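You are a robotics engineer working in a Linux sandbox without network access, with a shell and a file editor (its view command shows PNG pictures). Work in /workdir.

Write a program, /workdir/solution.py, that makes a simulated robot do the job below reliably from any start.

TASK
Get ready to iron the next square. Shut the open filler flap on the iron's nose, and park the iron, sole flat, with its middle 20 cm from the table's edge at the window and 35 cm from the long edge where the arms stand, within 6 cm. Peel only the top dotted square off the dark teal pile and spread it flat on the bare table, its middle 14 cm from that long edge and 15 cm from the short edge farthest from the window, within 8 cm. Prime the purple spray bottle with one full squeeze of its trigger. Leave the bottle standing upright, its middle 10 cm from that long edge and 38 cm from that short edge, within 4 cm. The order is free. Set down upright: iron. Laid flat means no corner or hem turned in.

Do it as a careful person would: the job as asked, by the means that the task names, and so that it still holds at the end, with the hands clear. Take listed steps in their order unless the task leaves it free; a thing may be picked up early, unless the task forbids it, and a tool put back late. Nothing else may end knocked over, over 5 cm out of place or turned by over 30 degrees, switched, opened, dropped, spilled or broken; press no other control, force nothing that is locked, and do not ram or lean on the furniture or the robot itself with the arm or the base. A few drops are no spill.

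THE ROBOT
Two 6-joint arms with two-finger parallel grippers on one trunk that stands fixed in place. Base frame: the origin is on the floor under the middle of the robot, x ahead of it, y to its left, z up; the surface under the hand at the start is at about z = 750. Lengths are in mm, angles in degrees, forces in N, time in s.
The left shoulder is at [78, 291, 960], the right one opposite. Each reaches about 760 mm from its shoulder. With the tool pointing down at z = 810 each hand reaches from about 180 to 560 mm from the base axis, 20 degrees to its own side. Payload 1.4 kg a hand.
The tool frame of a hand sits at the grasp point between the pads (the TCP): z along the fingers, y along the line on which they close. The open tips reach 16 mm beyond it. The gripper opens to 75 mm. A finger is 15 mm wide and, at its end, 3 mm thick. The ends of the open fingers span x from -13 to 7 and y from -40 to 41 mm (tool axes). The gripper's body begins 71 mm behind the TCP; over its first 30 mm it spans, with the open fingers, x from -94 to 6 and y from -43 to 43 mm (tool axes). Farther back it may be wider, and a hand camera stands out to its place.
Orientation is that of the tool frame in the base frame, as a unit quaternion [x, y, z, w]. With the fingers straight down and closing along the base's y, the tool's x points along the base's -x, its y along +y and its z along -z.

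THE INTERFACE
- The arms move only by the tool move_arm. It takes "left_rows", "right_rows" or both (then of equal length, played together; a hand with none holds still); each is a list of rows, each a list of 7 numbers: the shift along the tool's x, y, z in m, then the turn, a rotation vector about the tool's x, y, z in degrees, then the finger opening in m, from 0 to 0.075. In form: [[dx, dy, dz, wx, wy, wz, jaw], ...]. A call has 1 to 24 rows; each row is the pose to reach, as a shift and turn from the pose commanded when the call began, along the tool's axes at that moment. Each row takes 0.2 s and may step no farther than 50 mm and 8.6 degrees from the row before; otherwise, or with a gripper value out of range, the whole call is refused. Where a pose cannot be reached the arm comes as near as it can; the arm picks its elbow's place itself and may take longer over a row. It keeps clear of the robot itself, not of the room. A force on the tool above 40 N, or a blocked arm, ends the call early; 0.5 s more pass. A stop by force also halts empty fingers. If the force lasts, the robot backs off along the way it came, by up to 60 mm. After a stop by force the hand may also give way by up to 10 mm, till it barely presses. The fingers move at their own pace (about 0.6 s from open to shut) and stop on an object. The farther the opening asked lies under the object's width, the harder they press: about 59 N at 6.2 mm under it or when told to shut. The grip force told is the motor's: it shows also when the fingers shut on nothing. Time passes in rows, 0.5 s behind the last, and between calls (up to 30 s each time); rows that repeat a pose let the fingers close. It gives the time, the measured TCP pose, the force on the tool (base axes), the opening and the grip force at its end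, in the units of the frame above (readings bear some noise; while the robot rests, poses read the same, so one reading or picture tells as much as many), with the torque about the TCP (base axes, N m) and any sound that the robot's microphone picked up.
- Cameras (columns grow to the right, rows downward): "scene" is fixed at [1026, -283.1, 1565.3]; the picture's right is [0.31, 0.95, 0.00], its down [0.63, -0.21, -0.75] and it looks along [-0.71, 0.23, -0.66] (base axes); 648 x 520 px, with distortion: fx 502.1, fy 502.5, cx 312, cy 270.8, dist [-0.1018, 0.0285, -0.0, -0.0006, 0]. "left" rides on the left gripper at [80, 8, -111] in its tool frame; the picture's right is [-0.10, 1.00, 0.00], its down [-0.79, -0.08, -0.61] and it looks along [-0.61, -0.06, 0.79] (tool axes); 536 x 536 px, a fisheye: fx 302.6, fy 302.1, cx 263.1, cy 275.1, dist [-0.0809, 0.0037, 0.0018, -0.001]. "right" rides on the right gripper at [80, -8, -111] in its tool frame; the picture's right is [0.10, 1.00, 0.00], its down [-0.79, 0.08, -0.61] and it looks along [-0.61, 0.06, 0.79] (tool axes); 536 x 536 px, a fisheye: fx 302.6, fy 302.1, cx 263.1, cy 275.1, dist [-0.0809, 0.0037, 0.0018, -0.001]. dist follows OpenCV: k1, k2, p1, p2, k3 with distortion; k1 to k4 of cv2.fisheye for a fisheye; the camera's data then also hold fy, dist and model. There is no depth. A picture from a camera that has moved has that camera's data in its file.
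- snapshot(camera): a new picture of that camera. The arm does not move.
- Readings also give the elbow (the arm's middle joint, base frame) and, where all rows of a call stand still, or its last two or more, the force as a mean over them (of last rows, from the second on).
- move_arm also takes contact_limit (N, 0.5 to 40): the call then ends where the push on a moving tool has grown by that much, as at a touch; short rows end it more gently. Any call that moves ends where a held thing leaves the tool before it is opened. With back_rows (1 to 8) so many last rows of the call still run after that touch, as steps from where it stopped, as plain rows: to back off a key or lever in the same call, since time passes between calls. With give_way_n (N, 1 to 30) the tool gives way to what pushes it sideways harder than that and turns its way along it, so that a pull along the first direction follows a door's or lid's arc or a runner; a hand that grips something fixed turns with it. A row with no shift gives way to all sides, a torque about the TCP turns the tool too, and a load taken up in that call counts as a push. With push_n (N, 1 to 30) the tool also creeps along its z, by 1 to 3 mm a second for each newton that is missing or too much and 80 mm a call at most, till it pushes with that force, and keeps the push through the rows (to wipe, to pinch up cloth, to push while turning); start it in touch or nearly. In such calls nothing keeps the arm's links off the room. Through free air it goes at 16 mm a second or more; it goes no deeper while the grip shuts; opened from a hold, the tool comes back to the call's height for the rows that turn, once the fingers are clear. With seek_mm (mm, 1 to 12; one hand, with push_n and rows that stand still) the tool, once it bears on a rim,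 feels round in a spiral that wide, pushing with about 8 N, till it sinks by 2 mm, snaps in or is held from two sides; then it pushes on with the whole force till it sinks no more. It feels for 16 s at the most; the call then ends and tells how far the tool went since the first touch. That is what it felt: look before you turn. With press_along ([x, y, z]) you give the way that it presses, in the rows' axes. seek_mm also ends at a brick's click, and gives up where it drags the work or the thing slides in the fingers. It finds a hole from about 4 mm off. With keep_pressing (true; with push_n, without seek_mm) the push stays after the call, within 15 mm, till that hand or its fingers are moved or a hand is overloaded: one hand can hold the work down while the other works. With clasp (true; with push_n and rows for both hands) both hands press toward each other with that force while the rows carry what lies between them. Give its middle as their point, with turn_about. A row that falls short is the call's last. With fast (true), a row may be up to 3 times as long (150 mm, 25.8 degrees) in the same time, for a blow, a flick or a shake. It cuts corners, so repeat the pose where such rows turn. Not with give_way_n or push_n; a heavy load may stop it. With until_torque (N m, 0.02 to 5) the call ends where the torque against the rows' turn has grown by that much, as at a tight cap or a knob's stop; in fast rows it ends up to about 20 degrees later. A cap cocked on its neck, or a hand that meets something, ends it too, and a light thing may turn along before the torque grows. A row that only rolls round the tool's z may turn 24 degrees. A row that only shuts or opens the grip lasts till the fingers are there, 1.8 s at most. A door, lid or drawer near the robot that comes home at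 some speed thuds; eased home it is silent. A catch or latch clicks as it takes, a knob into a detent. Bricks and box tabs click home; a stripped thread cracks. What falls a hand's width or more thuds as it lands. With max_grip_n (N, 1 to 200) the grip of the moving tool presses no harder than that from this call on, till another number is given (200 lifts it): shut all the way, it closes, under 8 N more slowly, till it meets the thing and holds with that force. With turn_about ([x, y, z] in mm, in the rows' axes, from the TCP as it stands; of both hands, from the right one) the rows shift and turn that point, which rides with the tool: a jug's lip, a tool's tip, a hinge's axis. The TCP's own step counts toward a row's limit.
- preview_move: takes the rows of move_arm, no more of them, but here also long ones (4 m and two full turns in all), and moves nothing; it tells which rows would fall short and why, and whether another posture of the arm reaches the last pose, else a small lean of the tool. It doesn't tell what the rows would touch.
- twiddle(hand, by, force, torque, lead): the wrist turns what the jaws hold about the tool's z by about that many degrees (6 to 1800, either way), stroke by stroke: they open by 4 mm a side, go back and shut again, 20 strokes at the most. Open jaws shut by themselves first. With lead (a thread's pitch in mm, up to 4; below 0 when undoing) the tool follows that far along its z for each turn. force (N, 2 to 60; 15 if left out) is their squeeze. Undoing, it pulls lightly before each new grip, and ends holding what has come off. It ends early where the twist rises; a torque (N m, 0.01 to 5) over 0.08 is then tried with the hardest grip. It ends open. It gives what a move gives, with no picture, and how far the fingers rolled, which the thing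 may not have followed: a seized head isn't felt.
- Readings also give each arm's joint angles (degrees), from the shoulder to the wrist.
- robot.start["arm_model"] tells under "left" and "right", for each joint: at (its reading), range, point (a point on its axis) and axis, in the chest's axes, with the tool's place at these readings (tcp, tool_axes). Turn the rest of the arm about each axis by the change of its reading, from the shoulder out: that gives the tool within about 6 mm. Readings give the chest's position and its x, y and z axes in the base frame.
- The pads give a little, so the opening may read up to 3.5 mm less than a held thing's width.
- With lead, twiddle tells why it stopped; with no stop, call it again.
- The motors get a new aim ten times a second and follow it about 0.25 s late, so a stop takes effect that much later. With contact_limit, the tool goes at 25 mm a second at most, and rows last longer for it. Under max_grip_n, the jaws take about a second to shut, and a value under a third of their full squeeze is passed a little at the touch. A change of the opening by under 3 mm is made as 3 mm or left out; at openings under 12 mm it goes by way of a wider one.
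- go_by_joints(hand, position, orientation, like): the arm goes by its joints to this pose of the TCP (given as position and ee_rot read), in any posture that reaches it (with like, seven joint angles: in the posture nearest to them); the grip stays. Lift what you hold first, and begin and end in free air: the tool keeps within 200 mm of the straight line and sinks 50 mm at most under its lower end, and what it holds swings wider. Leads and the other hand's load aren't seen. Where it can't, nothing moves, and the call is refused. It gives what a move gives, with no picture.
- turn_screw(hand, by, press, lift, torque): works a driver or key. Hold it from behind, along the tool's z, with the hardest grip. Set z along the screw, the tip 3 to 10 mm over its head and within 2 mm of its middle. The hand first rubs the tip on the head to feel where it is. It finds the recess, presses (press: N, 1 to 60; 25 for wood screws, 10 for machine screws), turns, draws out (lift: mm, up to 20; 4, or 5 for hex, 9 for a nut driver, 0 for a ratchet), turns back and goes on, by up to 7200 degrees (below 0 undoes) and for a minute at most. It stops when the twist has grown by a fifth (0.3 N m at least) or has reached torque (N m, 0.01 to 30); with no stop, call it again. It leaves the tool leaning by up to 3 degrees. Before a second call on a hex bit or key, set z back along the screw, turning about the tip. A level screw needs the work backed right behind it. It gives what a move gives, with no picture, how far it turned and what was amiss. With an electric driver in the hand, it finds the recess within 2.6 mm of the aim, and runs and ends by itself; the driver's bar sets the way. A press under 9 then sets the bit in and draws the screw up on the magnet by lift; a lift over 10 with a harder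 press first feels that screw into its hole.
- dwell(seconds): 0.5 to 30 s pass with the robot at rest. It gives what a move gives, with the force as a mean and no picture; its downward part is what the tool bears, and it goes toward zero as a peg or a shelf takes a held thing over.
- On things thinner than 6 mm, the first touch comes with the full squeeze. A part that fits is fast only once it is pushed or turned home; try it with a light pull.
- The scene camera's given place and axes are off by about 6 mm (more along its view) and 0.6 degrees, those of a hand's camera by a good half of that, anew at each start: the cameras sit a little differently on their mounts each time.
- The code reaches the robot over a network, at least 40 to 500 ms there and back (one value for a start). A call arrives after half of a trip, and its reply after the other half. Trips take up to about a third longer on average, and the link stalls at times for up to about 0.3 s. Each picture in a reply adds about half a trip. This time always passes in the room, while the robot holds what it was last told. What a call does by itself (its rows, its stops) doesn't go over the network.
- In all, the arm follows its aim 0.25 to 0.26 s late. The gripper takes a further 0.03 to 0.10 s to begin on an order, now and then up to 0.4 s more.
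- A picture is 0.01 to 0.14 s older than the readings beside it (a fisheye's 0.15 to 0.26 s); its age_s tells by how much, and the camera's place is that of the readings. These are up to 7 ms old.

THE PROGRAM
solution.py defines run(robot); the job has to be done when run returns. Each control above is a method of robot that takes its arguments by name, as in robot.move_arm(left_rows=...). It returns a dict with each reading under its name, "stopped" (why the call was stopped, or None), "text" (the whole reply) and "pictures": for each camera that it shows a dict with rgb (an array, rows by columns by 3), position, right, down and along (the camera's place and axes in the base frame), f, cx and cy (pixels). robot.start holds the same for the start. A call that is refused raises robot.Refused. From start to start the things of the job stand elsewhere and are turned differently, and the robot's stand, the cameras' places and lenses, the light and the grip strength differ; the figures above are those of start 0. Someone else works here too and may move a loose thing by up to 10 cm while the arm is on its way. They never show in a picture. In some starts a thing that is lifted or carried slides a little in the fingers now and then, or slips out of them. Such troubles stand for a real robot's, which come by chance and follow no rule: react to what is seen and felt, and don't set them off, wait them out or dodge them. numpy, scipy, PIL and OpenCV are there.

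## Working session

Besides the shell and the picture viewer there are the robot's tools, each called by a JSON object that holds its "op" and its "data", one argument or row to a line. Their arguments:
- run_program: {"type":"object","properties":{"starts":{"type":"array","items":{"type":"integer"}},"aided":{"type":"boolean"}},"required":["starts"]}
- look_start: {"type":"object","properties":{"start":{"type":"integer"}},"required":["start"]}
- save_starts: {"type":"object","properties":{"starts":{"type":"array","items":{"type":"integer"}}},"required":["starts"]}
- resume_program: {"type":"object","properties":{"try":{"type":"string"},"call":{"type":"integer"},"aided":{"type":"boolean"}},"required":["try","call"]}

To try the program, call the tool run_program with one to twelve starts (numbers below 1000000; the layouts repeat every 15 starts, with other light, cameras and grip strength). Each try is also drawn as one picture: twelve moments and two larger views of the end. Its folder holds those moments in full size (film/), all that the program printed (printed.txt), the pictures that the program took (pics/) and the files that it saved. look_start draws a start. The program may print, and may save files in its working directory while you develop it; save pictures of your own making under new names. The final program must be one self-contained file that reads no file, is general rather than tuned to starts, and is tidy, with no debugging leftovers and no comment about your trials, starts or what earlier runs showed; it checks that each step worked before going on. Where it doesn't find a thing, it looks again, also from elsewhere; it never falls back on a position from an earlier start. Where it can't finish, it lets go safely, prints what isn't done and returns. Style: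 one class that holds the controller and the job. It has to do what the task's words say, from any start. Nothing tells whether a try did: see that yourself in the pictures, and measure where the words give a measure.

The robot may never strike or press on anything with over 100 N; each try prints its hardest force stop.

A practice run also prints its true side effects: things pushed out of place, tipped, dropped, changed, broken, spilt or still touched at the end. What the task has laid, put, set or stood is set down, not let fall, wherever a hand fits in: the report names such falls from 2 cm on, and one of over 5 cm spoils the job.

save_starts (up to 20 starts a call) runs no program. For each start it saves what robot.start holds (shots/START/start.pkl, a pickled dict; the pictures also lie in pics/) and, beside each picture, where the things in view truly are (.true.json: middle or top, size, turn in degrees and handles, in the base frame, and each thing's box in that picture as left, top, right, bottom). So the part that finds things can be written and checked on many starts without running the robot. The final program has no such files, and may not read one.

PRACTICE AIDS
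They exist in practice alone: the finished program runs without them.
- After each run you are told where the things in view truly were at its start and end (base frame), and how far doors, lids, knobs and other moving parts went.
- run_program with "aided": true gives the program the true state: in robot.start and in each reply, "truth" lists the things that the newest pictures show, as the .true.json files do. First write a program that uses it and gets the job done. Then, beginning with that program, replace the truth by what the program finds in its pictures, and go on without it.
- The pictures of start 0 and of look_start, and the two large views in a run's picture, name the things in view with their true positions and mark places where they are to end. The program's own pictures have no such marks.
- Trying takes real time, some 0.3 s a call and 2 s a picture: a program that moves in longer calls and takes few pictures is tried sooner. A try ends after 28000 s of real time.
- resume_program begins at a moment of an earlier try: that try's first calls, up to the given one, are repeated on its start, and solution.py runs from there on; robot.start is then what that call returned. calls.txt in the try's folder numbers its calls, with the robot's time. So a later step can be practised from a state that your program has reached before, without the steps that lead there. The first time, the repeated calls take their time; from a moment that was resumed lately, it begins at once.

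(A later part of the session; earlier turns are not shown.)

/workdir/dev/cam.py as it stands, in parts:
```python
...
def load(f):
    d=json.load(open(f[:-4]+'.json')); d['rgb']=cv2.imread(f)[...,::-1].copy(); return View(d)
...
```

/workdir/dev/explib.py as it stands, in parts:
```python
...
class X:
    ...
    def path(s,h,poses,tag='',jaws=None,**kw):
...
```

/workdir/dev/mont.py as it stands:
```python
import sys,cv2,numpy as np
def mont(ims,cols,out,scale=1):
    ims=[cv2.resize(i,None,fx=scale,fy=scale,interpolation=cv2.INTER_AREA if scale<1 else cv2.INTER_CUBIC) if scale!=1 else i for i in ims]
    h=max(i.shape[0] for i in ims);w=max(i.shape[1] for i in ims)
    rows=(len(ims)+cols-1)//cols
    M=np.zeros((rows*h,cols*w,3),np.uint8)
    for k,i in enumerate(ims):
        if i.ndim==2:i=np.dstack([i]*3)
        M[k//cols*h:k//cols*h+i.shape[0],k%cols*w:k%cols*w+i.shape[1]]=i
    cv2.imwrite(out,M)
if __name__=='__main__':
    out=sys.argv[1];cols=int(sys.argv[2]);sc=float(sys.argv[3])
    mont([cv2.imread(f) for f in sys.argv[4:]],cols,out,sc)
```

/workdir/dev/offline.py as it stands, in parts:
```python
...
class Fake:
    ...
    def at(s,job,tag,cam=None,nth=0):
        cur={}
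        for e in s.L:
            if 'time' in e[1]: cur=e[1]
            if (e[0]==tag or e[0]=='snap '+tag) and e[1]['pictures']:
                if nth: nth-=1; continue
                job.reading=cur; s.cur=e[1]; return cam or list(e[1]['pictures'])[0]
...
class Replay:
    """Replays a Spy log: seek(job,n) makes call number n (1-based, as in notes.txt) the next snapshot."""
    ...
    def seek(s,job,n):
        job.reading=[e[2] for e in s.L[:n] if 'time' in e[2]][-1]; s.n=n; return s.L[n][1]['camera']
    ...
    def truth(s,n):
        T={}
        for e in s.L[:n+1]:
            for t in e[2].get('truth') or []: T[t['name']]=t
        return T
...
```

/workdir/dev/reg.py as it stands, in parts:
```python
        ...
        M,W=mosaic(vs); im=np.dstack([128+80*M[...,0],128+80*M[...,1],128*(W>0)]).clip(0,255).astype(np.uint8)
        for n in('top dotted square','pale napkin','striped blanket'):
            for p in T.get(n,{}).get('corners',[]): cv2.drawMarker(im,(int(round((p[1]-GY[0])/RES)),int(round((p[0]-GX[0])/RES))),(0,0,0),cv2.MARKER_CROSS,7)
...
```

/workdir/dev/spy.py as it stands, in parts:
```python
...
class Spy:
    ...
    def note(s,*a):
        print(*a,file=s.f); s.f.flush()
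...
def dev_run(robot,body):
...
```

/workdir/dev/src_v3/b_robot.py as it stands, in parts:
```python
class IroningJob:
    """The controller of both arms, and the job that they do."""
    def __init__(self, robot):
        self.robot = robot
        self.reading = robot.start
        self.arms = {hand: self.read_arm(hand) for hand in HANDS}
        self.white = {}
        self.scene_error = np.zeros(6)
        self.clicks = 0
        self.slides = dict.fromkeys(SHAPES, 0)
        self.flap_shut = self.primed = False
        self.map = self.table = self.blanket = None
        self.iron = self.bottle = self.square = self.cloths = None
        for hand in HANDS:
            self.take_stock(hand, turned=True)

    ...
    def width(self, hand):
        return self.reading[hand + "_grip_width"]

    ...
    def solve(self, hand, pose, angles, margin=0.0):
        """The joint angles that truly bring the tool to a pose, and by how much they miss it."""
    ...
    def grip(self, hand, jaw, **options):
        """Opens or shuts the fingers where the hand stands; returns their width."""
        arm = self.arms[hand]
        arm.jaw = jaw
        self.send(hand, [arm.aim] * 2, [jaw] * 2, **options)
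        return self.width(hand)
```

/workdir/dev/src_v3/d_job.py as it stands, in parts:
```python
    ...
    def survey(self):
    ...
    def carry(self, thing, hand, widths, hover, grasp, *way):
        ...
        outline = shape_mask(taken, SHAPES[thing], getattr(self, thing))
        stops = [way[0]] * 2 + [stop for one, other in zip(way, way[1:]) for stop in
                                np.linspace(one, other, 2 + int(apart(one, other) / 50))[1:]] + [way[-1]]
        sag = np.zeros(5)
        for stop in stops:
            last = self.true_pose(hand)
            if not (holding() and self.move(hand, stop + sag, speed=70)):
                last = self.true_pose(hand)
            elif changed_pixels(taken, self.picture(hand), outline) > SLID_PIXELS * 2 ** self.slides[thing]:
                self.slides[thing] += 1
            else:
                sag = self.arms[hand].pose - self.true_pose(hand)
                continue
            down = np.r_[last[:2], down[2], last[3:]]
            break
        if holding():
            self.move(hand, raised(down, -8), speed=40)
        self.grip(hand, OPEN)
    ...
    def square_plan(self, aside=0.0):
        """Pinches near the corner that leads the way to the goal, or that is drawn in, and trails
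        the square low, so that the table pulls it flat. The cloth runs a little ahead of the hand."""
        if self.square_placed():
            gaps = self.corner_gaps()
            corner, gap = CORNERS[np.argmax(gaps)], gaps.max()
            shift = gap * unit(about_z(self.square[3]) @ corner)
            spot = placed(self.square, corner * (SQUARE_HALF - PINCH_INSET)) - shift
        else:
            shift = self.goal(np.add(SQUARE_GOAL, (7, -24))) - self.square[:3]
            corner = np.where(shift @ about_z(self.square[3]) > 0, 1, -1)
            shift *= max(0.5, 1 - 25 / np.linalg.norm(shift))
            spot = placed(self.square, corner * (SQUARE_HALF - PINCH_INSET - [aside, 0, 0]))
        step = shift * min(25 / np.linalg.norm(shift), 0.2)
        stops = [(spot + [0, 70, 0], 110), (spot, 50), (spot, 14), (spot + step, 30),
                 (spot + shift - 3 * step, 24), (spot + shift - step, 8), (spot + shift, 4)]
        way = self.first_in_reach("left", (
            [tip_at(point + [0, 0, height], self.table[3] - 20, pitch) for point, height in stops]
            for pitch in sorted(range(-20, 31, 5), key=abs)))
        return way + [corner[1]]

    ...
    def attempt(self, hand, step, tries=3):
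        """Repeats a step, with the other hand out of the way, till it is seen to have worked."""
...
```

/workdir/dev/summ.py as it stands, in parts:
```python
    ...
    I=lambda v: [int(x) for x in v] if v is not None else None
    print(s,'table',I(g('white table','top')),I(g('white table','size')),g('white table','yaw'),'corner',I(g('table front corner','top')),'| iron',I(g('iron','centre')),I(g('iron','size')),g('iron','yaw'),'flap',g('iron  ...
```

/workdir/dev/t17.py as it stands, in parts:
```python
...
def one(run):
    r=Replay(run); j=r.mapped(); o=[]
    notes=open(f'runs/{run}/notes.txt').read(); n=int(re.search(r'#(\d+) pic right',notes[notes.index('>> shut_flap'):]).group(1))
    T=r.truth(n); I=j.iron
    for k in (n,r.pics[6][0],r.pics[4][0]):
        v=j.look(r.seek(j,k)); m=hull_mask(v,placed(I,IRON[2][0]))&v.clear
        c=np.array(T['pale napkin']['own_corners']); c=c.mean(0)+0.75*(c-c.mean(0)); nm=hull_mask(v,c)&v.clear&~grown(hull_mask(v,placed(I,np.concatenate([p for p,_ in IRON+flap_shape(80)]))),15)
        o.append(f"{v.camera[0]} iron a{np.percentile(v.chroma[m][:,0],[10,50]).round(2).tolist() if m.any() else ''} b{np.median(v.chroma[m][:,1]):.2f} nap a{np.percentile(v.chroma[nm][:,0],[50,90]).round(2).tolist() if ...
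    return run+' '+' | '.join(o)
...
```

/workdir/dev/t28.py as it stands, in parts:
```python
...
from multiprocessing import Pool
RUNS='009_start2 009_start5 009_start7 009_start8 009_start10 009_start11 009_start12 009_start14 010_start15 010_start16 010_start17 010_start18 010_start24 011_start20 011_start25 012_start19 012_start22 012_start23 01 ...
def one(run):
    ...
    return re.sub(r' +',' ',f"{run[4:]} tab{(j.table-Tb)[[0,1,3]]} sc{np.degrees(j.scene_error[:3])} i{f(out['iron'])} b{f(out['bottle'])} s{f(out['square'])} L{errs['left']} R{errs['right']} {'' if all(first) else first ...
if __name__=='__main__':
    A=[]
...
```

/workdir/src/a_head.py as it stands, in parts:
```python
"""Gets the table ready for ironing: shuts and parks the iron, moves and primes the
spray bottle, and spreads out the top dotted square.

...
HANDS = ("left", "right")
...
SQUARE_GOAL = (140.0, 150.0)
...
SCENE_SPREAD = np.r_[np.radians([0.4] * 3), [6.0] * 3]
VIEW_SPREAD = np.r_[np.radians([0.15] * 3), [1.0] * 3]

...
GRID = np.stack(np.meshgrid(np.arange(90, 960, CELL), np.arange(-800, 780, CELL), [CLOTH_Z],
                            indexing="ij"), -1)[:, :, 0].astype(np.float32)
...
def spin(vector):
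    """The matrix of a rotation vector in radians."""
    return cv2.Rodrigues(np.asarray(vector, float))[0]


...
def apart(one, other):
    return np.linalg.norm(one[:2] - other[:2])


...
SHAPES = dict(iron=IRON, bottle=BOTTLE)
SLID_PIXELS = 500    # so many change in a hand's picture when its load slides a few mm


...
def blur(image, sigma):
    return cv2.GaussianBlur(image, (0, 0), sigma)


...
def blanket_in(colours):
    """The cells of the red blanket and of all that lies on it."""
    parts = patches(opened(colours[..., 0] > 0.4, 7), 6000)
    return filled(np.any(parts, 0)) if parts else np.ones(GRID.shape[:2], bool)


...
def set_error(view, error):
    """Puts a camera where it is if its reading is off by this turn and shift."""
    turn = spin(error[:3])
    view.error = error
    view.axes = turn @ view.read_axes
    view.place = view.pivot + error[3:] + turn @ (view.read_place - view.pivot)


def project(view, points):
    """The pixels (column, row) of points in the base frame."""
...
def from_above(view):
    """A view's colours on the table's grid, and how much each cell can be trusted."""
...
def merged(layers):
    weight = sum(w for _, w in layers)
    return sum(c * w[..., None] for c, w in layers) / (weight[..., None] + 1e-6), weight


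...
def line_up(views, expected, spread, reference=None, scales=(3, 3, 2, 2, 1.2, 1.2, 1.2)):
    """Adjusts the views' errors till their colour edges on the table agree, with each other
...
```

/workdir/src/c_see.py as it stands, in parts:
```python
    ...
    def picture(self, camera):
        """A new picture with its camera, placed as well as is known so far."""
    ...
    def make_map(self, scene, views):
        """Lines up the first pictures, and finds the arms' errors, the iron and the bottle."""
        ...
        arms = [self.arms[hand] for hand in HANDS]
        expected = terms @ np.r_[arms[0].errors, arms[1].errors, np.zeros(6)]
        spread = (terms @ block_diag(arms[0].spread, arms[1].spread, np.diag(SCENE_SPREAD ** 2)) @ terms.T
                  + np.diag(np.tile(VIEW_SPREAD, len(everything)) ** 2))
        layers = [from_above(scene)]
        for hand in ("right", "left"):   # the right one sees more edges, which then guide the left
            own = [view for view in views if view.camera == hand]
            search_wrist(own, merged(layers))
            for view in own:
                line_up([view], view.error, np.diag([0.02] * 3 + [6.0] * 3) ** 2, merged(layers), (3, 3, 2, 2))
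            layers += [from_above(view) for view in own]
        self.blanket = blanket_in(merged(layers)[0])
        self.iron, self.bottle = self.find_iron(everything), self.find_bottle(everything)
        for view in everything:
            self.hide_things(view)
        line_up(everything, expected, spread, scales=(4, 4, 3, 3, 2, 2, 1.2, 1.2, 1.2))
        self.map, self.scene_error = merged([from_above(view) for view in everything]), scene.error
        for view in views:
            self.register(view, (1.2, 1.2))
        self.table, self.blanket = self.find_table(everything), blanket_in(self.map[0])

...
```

View /workdir/out/a.png

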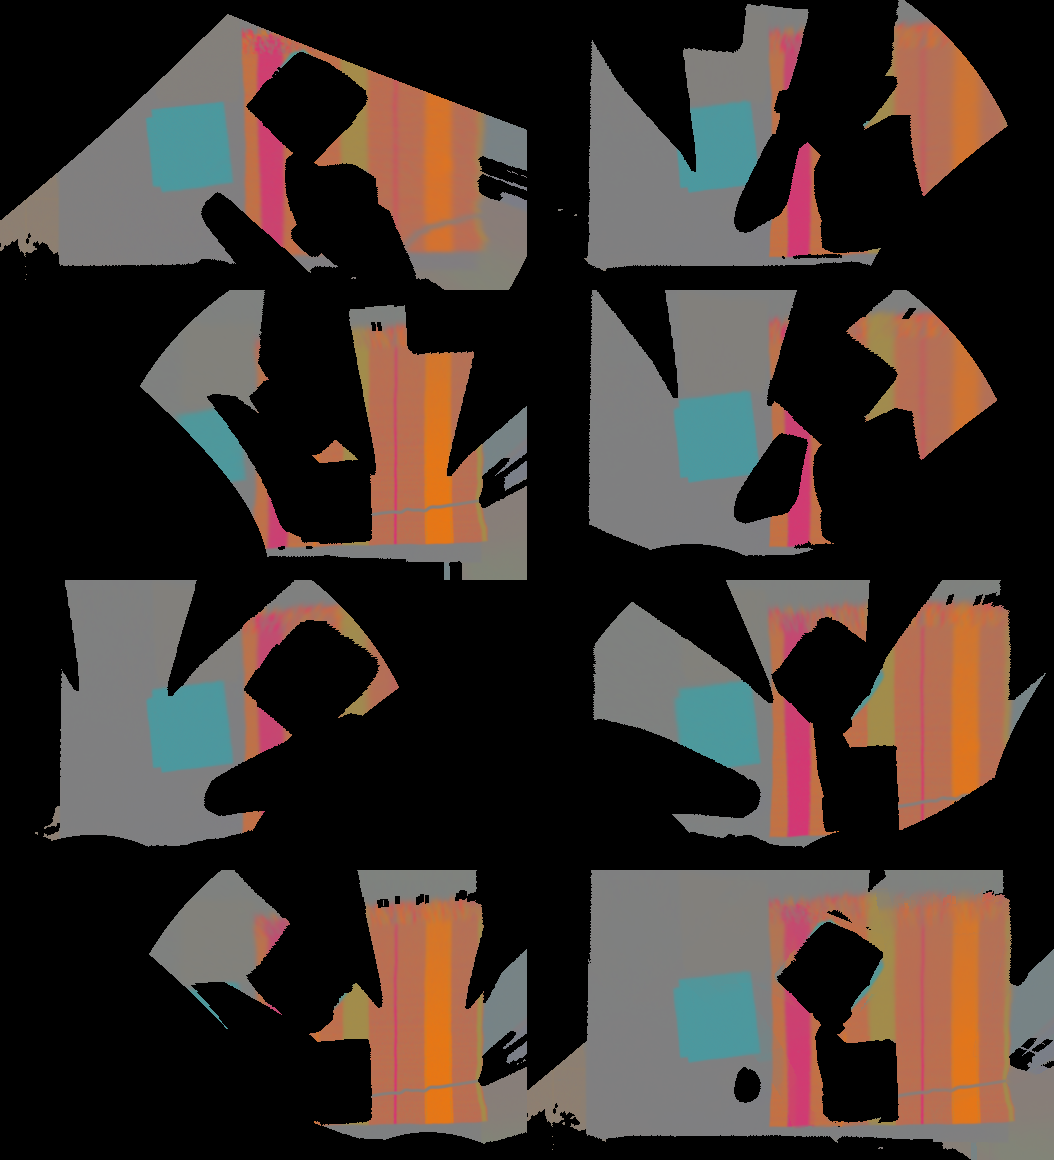

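```bash
cd /workdir && export OMP_NUM_THREADS=1 OPENBLAS_NUM_THREADS=1; cat > dev/t30.py <<'E'
from offline import *
np.set_printoptions(precision=2,suppress=True,linewidth=200)
for run in ('009_start7','012_start22'):
    r=Replay(run); j=IroningJob(r); vs=[j.picture(r.seek(j,n)) for n,_ in r.pics[:7]]; j.make_map(vs[6],vs[2:6]+vs[:2])
    v=vs[1]; print(run,v.focal,v.centre,v.dist[:4]*100,v.rgb.shape, v.read_place, r.L[r.pics[1][0]][2]['pictures']['right'].keys())
    ref=merged([from_above(u) for u in (vs[6],vs[0],vs[2],vs[3],vs[4])])
    for k in (1,5):
      v=vs[k]
      for e0 in (v.error.copy(),np.r_[np.radians([-1,0.3,-3.5]),0,0,0],np.r_[np.radians([-2,0.3,-4.5]),0,-20,0]):
        set_error(v,e0); line_up([v],np.zeros(6),np.diag([0.2]*3+[50.]*3)**2,ref,(6,6,6,6,4,4,4,4,3,3,2,2,2,1.2,1.2))
        c,w=from_above(v); ok=(w>0)&(ref[1]>0); print(k,np.degrees(v.error[:3]),v.error[3:],np.minimum(np.linalg.norm(c-ref[0],axis=-1),.5)[ok].mean())
    t=r.truth(3)
    for u in (vs[1],vs[4]):
        n=[n for n,_ in r.pics][vs.index(u)]
        print([ (x['name'],x.get('box')) for x in r.L[n][2]['truth'] if x['name'] in('iron','top dotted square','iron heat dial')])
v=vs[1]; im=v.rgb[...,::-1].copy()
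for name in ('top dotted square','striped blanket','pale napkin'):
    x=r.truth(10**6 if 'blanket' in name else 3)[name]; key=[k for k in x if 'corner' in k][0]
    for p in project(v,np.array(x[key],float)): cv2.circle(im,tuple(int(a) for a in p),3,(0,255,0),1)
cv2.imwrite('out/a.png',cv2.resize(im,None,fx=1.6,fy=1.6))
E
python3 dev/t30.py
```

```text
009_start7 [302.6 302.1] [263.1 275.1] [-8.09  0.37  0.18 -0.1 ] (536, 536, 3) [ 197.3 -447.  1112.8] dict_keys(['position', 'right', 'down', 'along', 'f', 'cx', 'cy', 'fy', 'dist', 'model', 'age_s', 'rgb'])
1 [-1.07 -0.05 -3.28] [-0.5  -0.28 -4.85] 0.08562317
1 [-1.07 -0.05 -3.28] [-0.5  -0.28 -4.85] 0.085623786
1 [-1.07 -0.05 -3.28] [-0.49 -0.27 -4.84] 0.08561856
5 [-0.41  0.27 -3.4 ] [-0.15  1.09 -4.43] 0.07691702
5 [-0.41  0.27 -3.4 ] [-0.15  1.09 -4.43] 0.07691737
5 [-0.41  0.27 -3.4 ] [-0.15  1.09 -4.43] 0.07691464
[('iron', None), ('top dotted square', None), ('iron heat dial', None)]Traceback (most recent call last):
  File "/workdir/dev/t30.py", line 14, in <module>
    n=[n for n,_ in r.pics][vs.index(u)]
                            ~~~~~~~~^^^
ValueError: The truth value of an array with more than one element is ambiguous. Use a.any() or a.all()
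```

View /workdir/out/a.png

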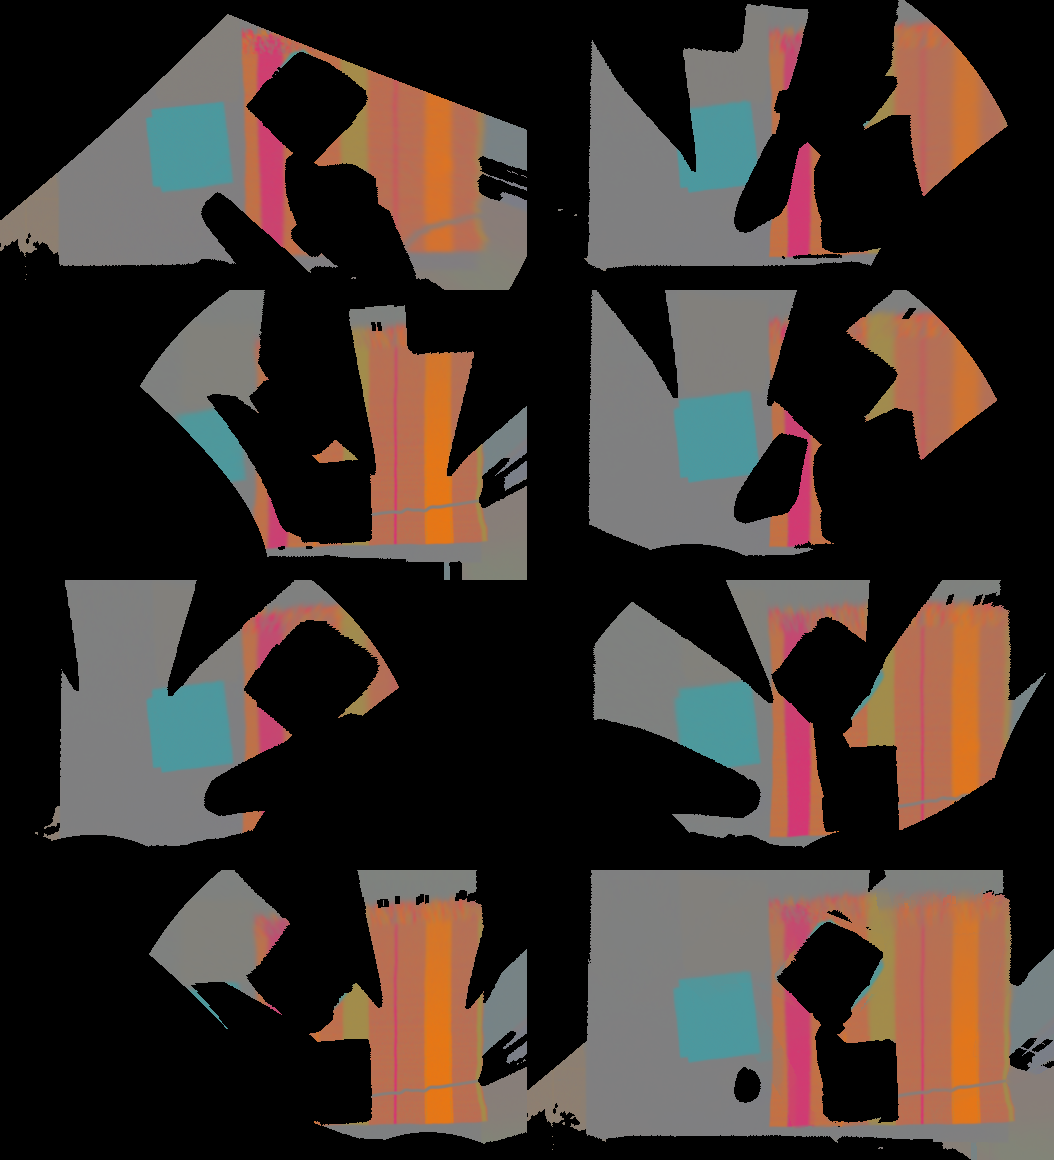

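```bash
cd /workdir && export OMP_NUM_THREADS=1 OPENBLAS_NUM_THREADS=1; python3 - <<'E'
s=open('dev/t30.py').read()
s=s[:s.index("    t=r.truth(3)")].replace("('009_start7','012_start22')","('012_start22',)")
s+='''
ims=[]
for k in (1,5):
  v=vs[k]; im=v.rgb[...,::-1].copy()
  for name in ('top dotted square','striped blanket','pale napkin'):
    x=r.truth(10**6 if 'blanket' in name else 3)[name]; key=[k for k in x if 'corner' in k][0]
    for p in project(v,np.array(x[key],float)): cv2.circle(im,tuple(int(a) for a in p),3,(0,255,0),1)
  ims.append(im)
cv2.imwrite('out/a.png',np.hstack(ims))
'''
open('dev/t30.py','w').write(s)
E
python3 dev/t30.py
```

```text
012_start22 [302.6 302.1] [263.1 275.1] [-8.09  0.37  0.18 -0.1 ] (536, 536, 3) [ 197.4 -447.4 1112.5] dict_keys(['position', 'right', 'down', 'along', 'f', 'cx', 'cy', 'fy', 'dist', 'model', 'age_s', 'rgb'])
1 [-1.56  0.35 -4.55] [-5.97 -8.5   5.32] 0.0746013
1 [-1.17 -0.29 -4.59] [ -7.72 -10.13   2.39] 0.06890108
1 [-1.18 -0.28 -4.59] [ -7.67 -10.09   2.45] 0.068864286
5 [-0.53 -0.07 -4.6 ] [-7.95 -9.39  3.98] 0.072178386
5 [-0.45 -0.08 -4.6 ] [-8.02 -9.77  3.88] 0.07209877
5 [-0.5  -0.07 -4.6 ] [-7.99 -9.53  3.92] 0.072145514
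```

```bash
cd /workdir && python3 - <<'E'
p='src/c_see.py'; s=open(p).read()
old=s[s.index("            for view in own:\n"):s.index("        self.blanket = blanket_in(merged(layers)[0])")]
new='''            for view in own:
                line_up([view], view.error, np.diag(SEARCH_SPREAD ** 2), merged(layers), (7, 6, 6, 5, 4, 4, 3, 2))
                layers.append(from_above(view))
'''
s=s.replace(old,new); open(p,'w').write(s)
p='src/a_head.py'; s=open(p).read()
s=s.replace("VIEW_SPREAD = ","SEARCH_SPREAD = np.r_[np.radians([3.0] * 3), [15.0] * 3]\nVIEW_SPREAD = ")
open(p,'w').write(s)
E
export OMP_NUM_THREADS=1 OPENBLAS_NUM_THREADS=1; python3 dev/t27.py 012_start22 | cut -c1-200 | sed -n '1,7p;15p;22p';  python3 dev/t27.py 012_start35 | cut -c1-200 | sed -n '1,7p;15p;22p'; time python3 dev/t28.py
```

```text
r [-2.6 -3.9 -5.4] [13.7 -6.9  0.5] -> r [-0.7 -1.  -5. ] [ -3.3 -19.6  13. ]
r [-4.7  1.2 -5. ] [ -1.8 -14.2   0.9] -> r [-5.7 -0.6 -5. ] [-14.2  -9.5   6.6]
r [-5.6  0.9 -4.2] [ -0.6 -14.1   0.9] -> r [-3.7  0.7 -5.1] [ -8.3 -24.   11.1]
l [ 0.8  0.8 -4.2] [-3.   2.5 -0.2] -> l [ 2.4  0.5 -3.1] [-5.8 -6.5 18.2]
l [ 0.4  0.3 -4.2] [-1.7  0.6 -0.2] -> l [ 1.4  1.3 -2.6] [-3.7 -3.7  4.8]
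l [-0.3  0.8 -4.2] [-3.   2.7  0.6] -> l [ 2.   0.1 -3.5] [-5.3 -5.5 20.4]
4 chi2 144 s [0.3 0.4 0.2] [ 1.3  8.6 -0.7] | l [ 2.5 -0.3 -2.1] [-8.5  2.4 11.1] | l [ 2.3  1.2 -1.8] [-9.   1.8 10.1] | r [-0.5 -1.3 -4.8] [-1.1 -5.3  6.8]
1.2 chi2 21 s [0.8 0.6 0.2] [ 0.3  4.3 -1.3] | l [ 2.8 -0.4 -1.8] [-9.5  3.1  7.3] | l [ 2.5  1.3 -1.6] [-10.2   1.5   7.6] | r [-0.2 -1.2 -4.6] [ 0.5 -0.6  1.5]
[157.3 602.7 750.   -0.5] [310.4 108.5 756.4 172.2] [ 347.4 -185.1  753.    24.6]
r [ 1.6 -0.1 -2.7] [1.  5.  0.2] -> r [ 1.5 -0.  -3.1] [ 0.  -2.9  1.9]
r [ 0.7 -0.9 -2.9] [ 3.1  2.4 -0.1] -> r [ 0.8 -1.  -3.3] [-3.6 -0.1  2.2]
r [ 0.2 -0.9 -3. ] [ 3.1  2.6 -0.7] -> r [ 0.6 -1.  -3.5] [-1.4 -1.   0.4]
l [0.7 6.4 3.9] [-26.9   5.   -2.1] -> l [2.  7.6 1.7] [ 1.2  6.7 -7.2]
l [-4.4  5.8  3.9] [-24.8 -16.5  -2.3] -> l [-4.   6.4  1.4] [  1.  -20.3  -4.3]
l [2.7 6.  4.2] [-24.9   9.2   4. ] -> l [3.6 7.1 1.6] [ 5.7 13.6  1.8]
4 chi2 70 s [-0.2  0.5  1.4] [-16.7   0.3   3.6] | l [2.  7.8 3.1] [-21.3  20.3  -6.6] | l [-4.2  6.7  2.9] [-26.5  -6.3  -5.1] | r [ 1.5  0.3 -1.3] [-12.9   8.2   3.6]
1.2 chi2 65 s [-0.3  0.6  1.4] [-13.8  -0.1   1.7] | l [2.  7.8 2.9] [-21.8  19.9  -7. ] | l [-4.4  6.7  2.8] [-25.7  -5.9  -5.6] | r [ 1.5  0.3 -1.3] [-13.5   8.    2.7]
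[173.5 605.1 750.    1. ] [297.9 100.7 750.6 166.1] [ 356.  -229.5  753.    55.3]
start2 tab[-1.4 4.6 -1. ] sc[-0.5 0.1 -0.3] i[11 0] b[ 4 -4] s[ 0 -5] L[ 0.4 -0.4 0.2 1. -0.2 -0.9] R[-0.2 0.2 0. 2.9 0.2 0.8] 11s
start5 tab[-26.6 7.1 1. ] sc[0.5 1. 0.7] i[4 1] b[ 4 -3] s[ 4 -2] L[-1.6 1. -0. 7.1 -0.7 1.4] R[ 0.9 -0.6 0.7 -0.3 -1. 2.4] 11s
start7 tab[10. 4. 0.] sc[ 0.6 0.2 -0.2] i[-8 3] b[-11 -2] s[-16 -3] L[ 0.8 -0.3 0.1 0.5 2.6 -1. ] R[ 0.6 0.1 0.2 -0.2 1.6 3.9] 11s
start8 tab[-6. 2. 0.] sc[0.2 0.5 0.3] i[ 4 -6] b[ 2 -3] s[ 3 -4] L[-0.4 -0.2 -0.2 2. -1.6 0.7] R[-0.1 0. -0. 1.2 0.1 -4.4] 11s
start10 tab[-2.7 8.3 -0.5] sc[-0.2 0.1 -0.1] i[ 5 -6] b[ 2 -4] s[ 1 -3] L[ 0.5 -0.1 -0.2 1.8 1.3 -4.2] R[-0.3 0.2 -0. 2.8 0.5 2.5] 11s
start11 tab[-4.8 0.3 -0.5] sc[ 0.4 -0.1 -0.3] i[ 4 -2] b[ 2 -2] s[ 1 -1] L[-1.1 -0.7 0.2 1.7 -4.3 0.9] R[ 0. 0.3 -0.1 3.9 1. 0.4] 11s
start12 tab[-5.7 7.7 0.5] sc[-0.1 0.2 0.5] i[ 7 -3] b[ 3 -4] s[ 1 -2] L[-1.5 0. -0.3 1.2 -1.6 -0.4] R[ 0.3 -0.5 -0.1 -2. -1.2 -1.6] 12s
start14 tab[ 5.3 2.2 -0.5] sc[-0.1 -0.2 -0.3] i[5 2] b[0 0] s[-1 -3] L[-0.1 -0.6 0.2 -0.8 -0.6 0.8] R[-0.1 -0.2 -0.2 1.1 0.5 2.8] 12s
start15 tab[6.4 0.8 1. ] sc[ 0.2 -0. 0.7] i[-8 -4] b[-5 1] s[-2 0] L[ 0.2 0. -0.6 0.1 2.3 -0.6] R[ 1.3 -0.2 -0.5 -3.2 1.7 -2.3] 12s
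start16 tab[-2. 4. 0.] sc[-0. -0.1 0. ] i[9 0] b[ 3 -3] s[ 2 -3] L[-0.8 -0.1 -0.1 1. -1.3 0.9] R[ 0.3 -0.4 0.2 -1.4 1. 3.2] 12s
start17 tab[-6.7 4.3 -0.5] sc[ 0.1 -0.2 -0.4] i[ 9 -3] b[ 6 -4] s[ 2 -4] L[ 0.4 -0.6 0.3 0.9 -0.1 -0.9] R[-0.3 0.2 0.2 2.8 -0.1 0.2] 12s
start18 tab[-9.3 8.1 0.5] sc[-0. 0. 0.8] i[ 7 -3] b[ 4 -5] s[ 3 -4] L[-0. 0.4 -0.3 2.7 1.5 -2.1] R[ 0.8 -0.5 0.1 -1.1 -0.3 0.3] 12s
start24 tab[ 3.8 10.2 -0.5] sc[ 0.3 0.5 -0.3] i[13 -4] b[ 4 -6] s[ 2 -5] L[ 0.1 -0.4 -0.2 -0.4 1. -0.5] R[-0.3 0.2 -0.3 -0.4 -1.1 1. ] 12s
start20 tab[-29.9 8.7 1.5] sc[ 0. -0.3 1.2] i[ 1 -6] b[ 1 -4] s[0 0] L[-2.1 0.8 0.4 7. -0.8 1.2] R[ 0.9 -0.5 0.3 -0.3 -1.1 2.2] 12s
start25 tab[-4.7 6.3 -0.5] sc[-0. -0.1 0. ] i[ 7 -3] b[ 4 -4] s[0 0] L[ 0.6 -0.3 -0.1 1.7 1.4 -3.8] R[-0.1 0.3 0. 2.9 0.7 2.5] 12s
start19 tab[-8. 6. 0.] sc[0.1 0.1 0.2] i[ 8 -2] b[ 3 -3] s[ 0 -2] L[-0.5 -0.1 0.3 2. -0.4 -2.3] R[ 1.1 -0.2 0.2 0.2 1. -1.2] 12s
start22 tab[ 7.3 2.7 -0.5] sc[0.8 0.6 0.2] i[ 4 -1] b[-3 -1] s[-2 -1] L[ 1. 0. -0.5 0.8 2.4 -1.4] R[ 0.5 -0.9 0.1 -0.1 2. 4.5] 11s
start23 tab[-4. 2. 0.] sc[-0.3 0.3 0.3] i[ 0 -3] b[ 0 -3] s[ 1 -4] L[-0.6 -0.2 -0.1 1.9 -1.7 0.2] R[-0.2 -0. -0.1 1.3 -0.2 -4.1] 12s
start29 tab[ 5.2 0.2 -0.5] sc[ 0.1 -0.2 -0. ] i[4 2] b[ 0 -1] s[-1 -2] L[ 0.1 -0.5 0.3 -0.9 -0.5 1.1] R[-0.1 -0.2 -0. 0.9 0.5 2.8] 12s
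start31 tab[-7.6 -1.9 0.5] sc[-0.2 -0.5 0.4] i[2 6] b[4 0] s[1 0] L[-0.6 -0.2 0.3 0.8 -1.1 1.2] R[ 0.6 -0.4 0.7 -1.6 1.1 3.4] 11s
start33 tab[-7.3 8.1 0.5] sc[-0.3 0.3 0.4] i[ 4 -1] b[ 1 -4] s[ 2 -2] L[-0.3 0.3 -0.3 2.7 1.2 -2.2] R[ 0.6 -0.5 0.2 -1.2 -0.6 -0.1] 12s
start35 tab[-26.5 5.1 1. ] sc[-0.3 0.6 1.4] i[6 4] b[99 99] s[0 0] L[-2. 0.5 0.6 7.1 -0.9 1.1] R[ 1.2 -0.4 0.5 -0.2 -0.8 2.7] 12s
start42 tab[-2. 4. 0.] sc[ 0.3 -0.3 0.6] i[7 4] b[ 3 -2] s[-1 -3] L[-0.8 -0.1 0.1 0.9 -1.3 0.1] R[ 0.3 -0.4 0.3 -2.1 -1.3 -1.7] 13s
mean [ 4.6 -1.1  5.7  1.8  0.1 -2.4 -5.1  4.6  0.1] 
std [ 4.9  3.4 20.2 20.8  3.7  1.5 10.3  3.1  0.6] 
max [13.   6.4 99.  99.  15.6  4.8 29.9 10.2  1.5]
real	3m11.602s
user	5m51.966s
sys	0m12.570s
```

```bash
cd /workdir && cat > dev/t31.py <<'E'
# stress test of the survey: random arm errors and picture quality
from offline import *
import offline,os,copy
from t28 import RUNS
from multiprocessing import Pool
def back(v,pix,P):
    P=P.copy()
    for _ in range(6):
        u=project(v,P).astype(float); J=np.stack([project(v,P+d)-u for d in ([1.,0,0],[0,1.,0])],-1)
        P[:,:2]+=np.linalg.solve(J,(pix-u)[...,None])[...,0].clip(-60,60)
    return P
def base(run):
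    f=f'out/base_{run}.pkl'
    if not os.path.exists(f):
        r=Replay(run); j=IroningJob(r); vs=[j.picture(r.seek(j,n)) for n,_ in r.pics[:7]]; j.make_map(vs[6],vs[2:6]+vs[:2])
        o=[]
        for v in vs:
            w=from_above(v)[1]; ok=(w>0)&(GRID[...,0]<750)&(GRID[...,0]>250)&(np.abs(GRID[...,1])<500); P=GRID[ok][::150].astype(float)
            o.append((v.error,P,project(v,P),project(vs[6],P)))
        pickle.dump((o,{h:j.arms[h].errors for h in HANDS},j.table),open(f,'wb'))
    return pickle.load(open(f,'rb'))
def one(a):
    run,seed=a; o,errs,table=base(run); rng=np.random.default_rng([seed,RUNS.index(run)]); r=Replay(run)
    look={c:(np.exp(rng.normal(0,.03,3)+rng.normal(0,.1)),rng.uniform(.01,.8),rng.uniform(0,4),rng.uniform(.85,1.1)) for c in('left','right','scene')}
    for n,c in r.pics[:7]:
        g,b,s,sat=look[c]; p=r.L[n][2]['pictures'][c]; im=blur(np.asarray(p['rgb'],np.float32),b); m=im.mean(2,keepdims=True)
        p['rgb']=((m+(im-m)*sat)*g+rng.normal(0,s,im.shape)).clip(0,255).astype(np.uint8)
    j=IroningJob(r); vs=[j.picture(r.seek(j,n)) for n,_ in r.pics[:7]]
    d={h:np.radians(rng.normal(0,[.7,.5,.4,2.8,2,2.8])) for h in HANDS}
    for v,(e,*_) in zip(vs,o):
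        s=e-np.r_[np.radians(rng.normal(0,.35,3)),rng.normal(0,4,3)] if v.camera=='scene' else v.terms[:,:6]@(errs[v.camera][:6]-d[v.camera])
        set_error(v,s); v.read_axes,v.read_place,v.pivot=v.axes,v.place,v.pivot+s[3:]
        if v.camera!='scene': v.tool=spin(s[:3])@v.tool
        set_error(v,np.zeros(6))
    t0=time.time(); j.make_map(vs[6],vs[2:6]+vs[:2])
    E=[np.percentile(np.linalg.norm(back(v,u,P)-back(vs[6],s,P),axis=1),80) for v,(_,P,u,s) in zip(vs[:6],o)]
    return max(E),f"{run} {seed} {np.round(E)} L{np.degrees(d['left'][3:])} R{np.degrees(d['right'][3:])} tab{(j.table-table)[[0,1,3]]} {j.iron is not None} {j.bottle is not None} {time.time()-t0:.0f}s",j.iron is None or j.bottle is None
if __name__=='__main__':
    with Pool(2) as p:
        p.map(base,RUNS); A=[]
        for e,l,lost in p.imap(one,[(r,int(s)) for s in sys.argv[1:] for r in RUNS]):
            A.append(e)
            if e>5 or lost: print(l,flush=True)
    print(len(A),np.percentile(A,[50,90,100]))
E
export OMP_NUM_THREADS=1 OPENBLAS_NUM_THREADS=1; time python3 dev/t31.py 1 2
```

```text
012_start22 1 [ 1. 30.  1.  1.  2. 21.] L[ 3.2 -1.8 -7. ] R[1.6 2.2 0. ] tab[-6.5 -3.3  1. ] True True 14s
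012_start22 2 [ 1. 31.  1.  1.  1. 22.] L[ 1.3 -0.8 -1.9] R[ 6.5 -1.7  1.4] tab[-6.5 -3.3  1. ] True True 13s
46 [ 1.   2.3 30.6]
real	7m33.823s
user	13m47.951s
sys	0m46.403s
```

```bash
cd /workdir && sed -i 's/line_up(everything, expected, spread, scales=(4, 4, 3, 3, 2, 2, 1.2, 1.2, 1.2))/line_up(everything, expected, spread, scales=(7, 7, 6, 5, 4, 4, 3, 3, 2, 2, 1.2, 1.2, 1.2))/' src/c_see.py && export OMP_NUM_THREADS=1 OPENBLAS_NUM_THREADS=1; python3 dev/t27.py 012_start22 | cut -c1-200 | sed -n '7,30p'; rm out/base_*22.pkl; cat > dev/t32.py <<'E'
from t31 import *
for s in (1,2,3): print(one((sys.argv[1],s))[1])
E
python3 dev/t32.py 012_start22
```

```text
7 chi2 112 s [0.4 0.3 0.1] [ 1.5  8.3 -0.4] | l [ 2.6 -0.6 -2. ] [-9.5  2.4 10.1] | l [ 2.6  1.  -1.8] [-9.6  0.9  9.9] | r [-0.5 -1.4 -4.9] [-1.3 -3.8  6.7]
7 chi2 51 s [0.5 0.4 0.1] [ 1.5  7.2 -0.4] | l [ 2.7 -0.6 -1.7] [-9.4  2.6  8.5] | l [ 2.6  1.1 -1.5] [-10.2   0.8   8.6] | r [-0.4 -1.4 -4.8] [-0.4 -2.3  5. ]
6 chi2 30 s [0.6 0.5 0.2] [ 0.7  6.3 -0.7] | l [ 2.7 -0.6 -1.6] [-9.2  2.4  7.8] | l [ 2.5  1.1 -1.4] [-10.2   0.6   7.9] | r [-0.3 -1.3 -4.6] [ 0.9 -2.1  3.9]
5 chi2 21 s [0.7 0.5 0.2] [ 0.1  5.7 -1.1] | l [ 2.7 -0.5 -1.5] [-9.   2.4  7.4] | l [ 2.5  1.2 -1.4] [-10.2   0.5   7.6] | r [-0.2 -1.3 -4.4] [ 1.9 -1.9  3. ]
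4 chi2 17 s [0.7 0.6 0.3] [-0.5  5.1 -1.9] | l [ 2.7 -0.4 -1.4] [-8.9  2.5  7.1] | l [ 2.5  1.3 -1.4] [-10.1   0.6   7.2] | r [-0.1 -1.2 -4.3] [ 2.5 -1.7  2.2]
4 chi2 16 s [0.8 0.6 0.3] [-0.9  4.9 -2. ] | l [ 2.7 -0.4 -1.4] [-8.7  2.6  6.8] | l [ 2.5  1.3 -1.3] [-10.    0.6   6.9] | r [-0.1 -1.2 -4.3] [ 3.  -1.4  1.7]
3 chi2 16 s [0.8 0.6 0.3] [-1.2  4.4 -2.4] | l [ 2.8 -0.4 -1.4] [-8.8  2.7  6.6] | l [ 2.5  1.3 -1.4] [-10.1   0.7   6.8] | r [-0.1 -1.2 -4.3] [ 3.1 -1.   1.1]
3 chi2 17 s [0.8 0.6 0.3] [-1.4  4.3 -2.6] | l [ 2.8 -0.4 -1.4] [-8.8  2.8  6.4] | l [ 2.5  1.3 -1.4] [-10.    0.7   6.7] | r [-0.1 -1.2 -4.3] [ 3.2 -0.8  0.9]
2 chi2 18 s [0.8 0.6 0.3] [-1.5  3.8 -2.7] | l [ 2.8 -0.4 -1.5] [-8.9  3.   6.2] | l [ 2.5  1.3 -1.4] [-10.1   0.9   6.6] | r [-0.1 -1.1 -4.3] [ 3.  -0.4  0.4]
2 chi2 18 s [0.8 0.7 0.3] [-1.4  3.6 -2.7] | l [ 2.8 -0.4 -1.5] [-9.   3.   6.2] | l [ 2.5  1.3 -1.5] [-10.2   1.    6.6] | r [-0.1 -1.1 -4.3] [ 2.8 -0.3  0.3]
1.2 chi2 19 s [0.9 0.7 0.3] [-1.5  3.3 -2.7] | l [ 2.8 -0.4 -1.6] [-9.1  3.3  6.1] | l [ 2.5  1.3 -1.5] [-10.2   1.2   6.5] | r [-0.  -1.1 -4.3] [ 2.4  0.1 -0.1]
1.2 chi2 19 s [0.9 0.7 0.2] [-1.5  3.1 -2.7] | l [ 2.8 -0.4 -1.6] [-9.2  3.4  5.9] | l [ 2.5  1.3 -1.5] [-10.3   1.4   6.4] | r [-0.  -1.1 -4.4] [ 2.2  0.3 -0.2]
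1.2 chi2 19 s [0.9 0.7 0.2] [-1.6  3.  -2.7] | l [ 2.8 -0.4 -1.6] [-9.2  3.4  5.9] | l [ 2.5  1.3 -1.5] [-10.3   1.5   6.3] | r [-0.  -1.1 -4.4] [ 2.1  0.4 -0.2]
l [ 2.8 -0.4 -1.6] [-9.2  3.4  5.9] -> l [ 2.8 -0.4 -1.6] [-9.2  3.5  5.8]
l [ 2.5  1.3 -1.5] [-10.3   1.5   6.3] -> l [ 2.5  1.3 -1.6] [-10.1   1.5   6.1]
r [-0.  -1.1 -4.4] [ 2.1  0.4 -0.2] -> r [-0.1 -1.1 -4.4] [ 2.   0.7 -0.4]
r [-0.4  0.3 -4.2] [-0.2 -0.7 -1. ] -> r [-0.4  0.3 -4.2] [-0.1 -0.5 -0.9]
l [ 2.5 -0.7 -2.1] [-6.6  4.4  7.9] -> l [ 2.5 -0.7 -2.1] [-6.6  4.4  7.8]
r [-1.2  0.1 -4.1] [-0.6 -1.5 -1. ] -> r [-1.2  0.1 -4.1] [-0.8 -1.5 -1.1]
[154. 602. 750.   0.] [310.4 108.5 756.4 172.2] [ 347.4 -185.1  753.    24.6]
012_start22 1 [1. 1. 1. 1. 1. 1.] L[ 3.2 -1.8 -7. ] R[1.6 2.2 0. ] tab[-3.2 -2.7  0.5] True True 13s
012_start22 2 [1. 1. 1. 1. 1. 1.] L[ 1.3 -0.8 -1.9] R[ 6.5 -1.7  1.4] tab[-3.2 -2.7  0.5] True True 13s
012_start22 3 [1. 1. 1. 1. 1. 1.] L[ 1.3 -1.1 -0.1] R[ 2.7 -3.9 -3. ] tab[-3.2 -2.7  0.5] True True 13s
```

```bash
cd /workdir && python3 - <<'E'
p='src/a_head.py'; s=open(p).read()
s=s.replace("SLID_PIXELS = 500    # so many change in a hand's picture when its load slides a few mm\n","SLID_PIXELS = dict(iron=1400, bottle=500)   # so many change colour when it slides by some mm\n")
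open(p,'w').write(s)
p='src/b_robot.py'; s=open(p).read()
s=s.replace("self.slides = dict.fromkeys(SHAPES, 0)","self.slid_pixels = dict(SLID_PIXELS)")
open(p,'w').write(s)
p='src/d_job.py'; s=open(p).read()
s=s.replace("> SLID_PIXELS * 2 ** self.slides[thing]:\n                self.slides[thing] += 1","> self.slid_pixels[thing]:\n                self.slid_pixels[thing] *= 2")
s=s.replace("np.add(SQUARE_GOAL, (7, -24))","np.add(SQUARE_GOAL, (5, -29))")
open(p,'w').write(s)
E
cat > dev/x5.py <<'E'
def run(robot):
    def body(j,spy):
        yaw=int(spy.truth['small spray bottle'][0]['yaw'])
        f={22:0.12,-7:0.35,-32:0.6,-4:0.9,9:0.0,-43:0.5}.get(yaw,0.5); spy.note('fraction',yaw,f)
        j.survey(); j.attempt("left", j.place_bottle)
        go=j.go; state={'done':False}
        def faulty(hand,*poses,**o):
            a=j.arms[hand]
            if not state['done'] and a.jaw==0 and j.width(hand)<8 and apart(np.array(poses[-1]),a.pose)>120:
                state['done']=True; go(hand,a.pose+(poses[-1]-a.pose)*max(f,.01),**o); j.grip(hand,25); j.grip(hand,0); raise RuntimeError('injected slip')
            return go(hand,*poses,**o)
        j.go=faulty
        for _ in range(2):
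            if j.attempt("left", j.spread_square, tries=1): break
    dev_run(robot,body)
E
dev/build.sh dev/spy.py dev/x5.py; rm out/base_*.pkl; export OMP_NUM_THREADS=1 OPENBLAS_NUM_THREADS=1; nohup python3 dev/t31.py 3 4 5 > out/t31.txt 2>&1 &
```

```text
(no output)
```

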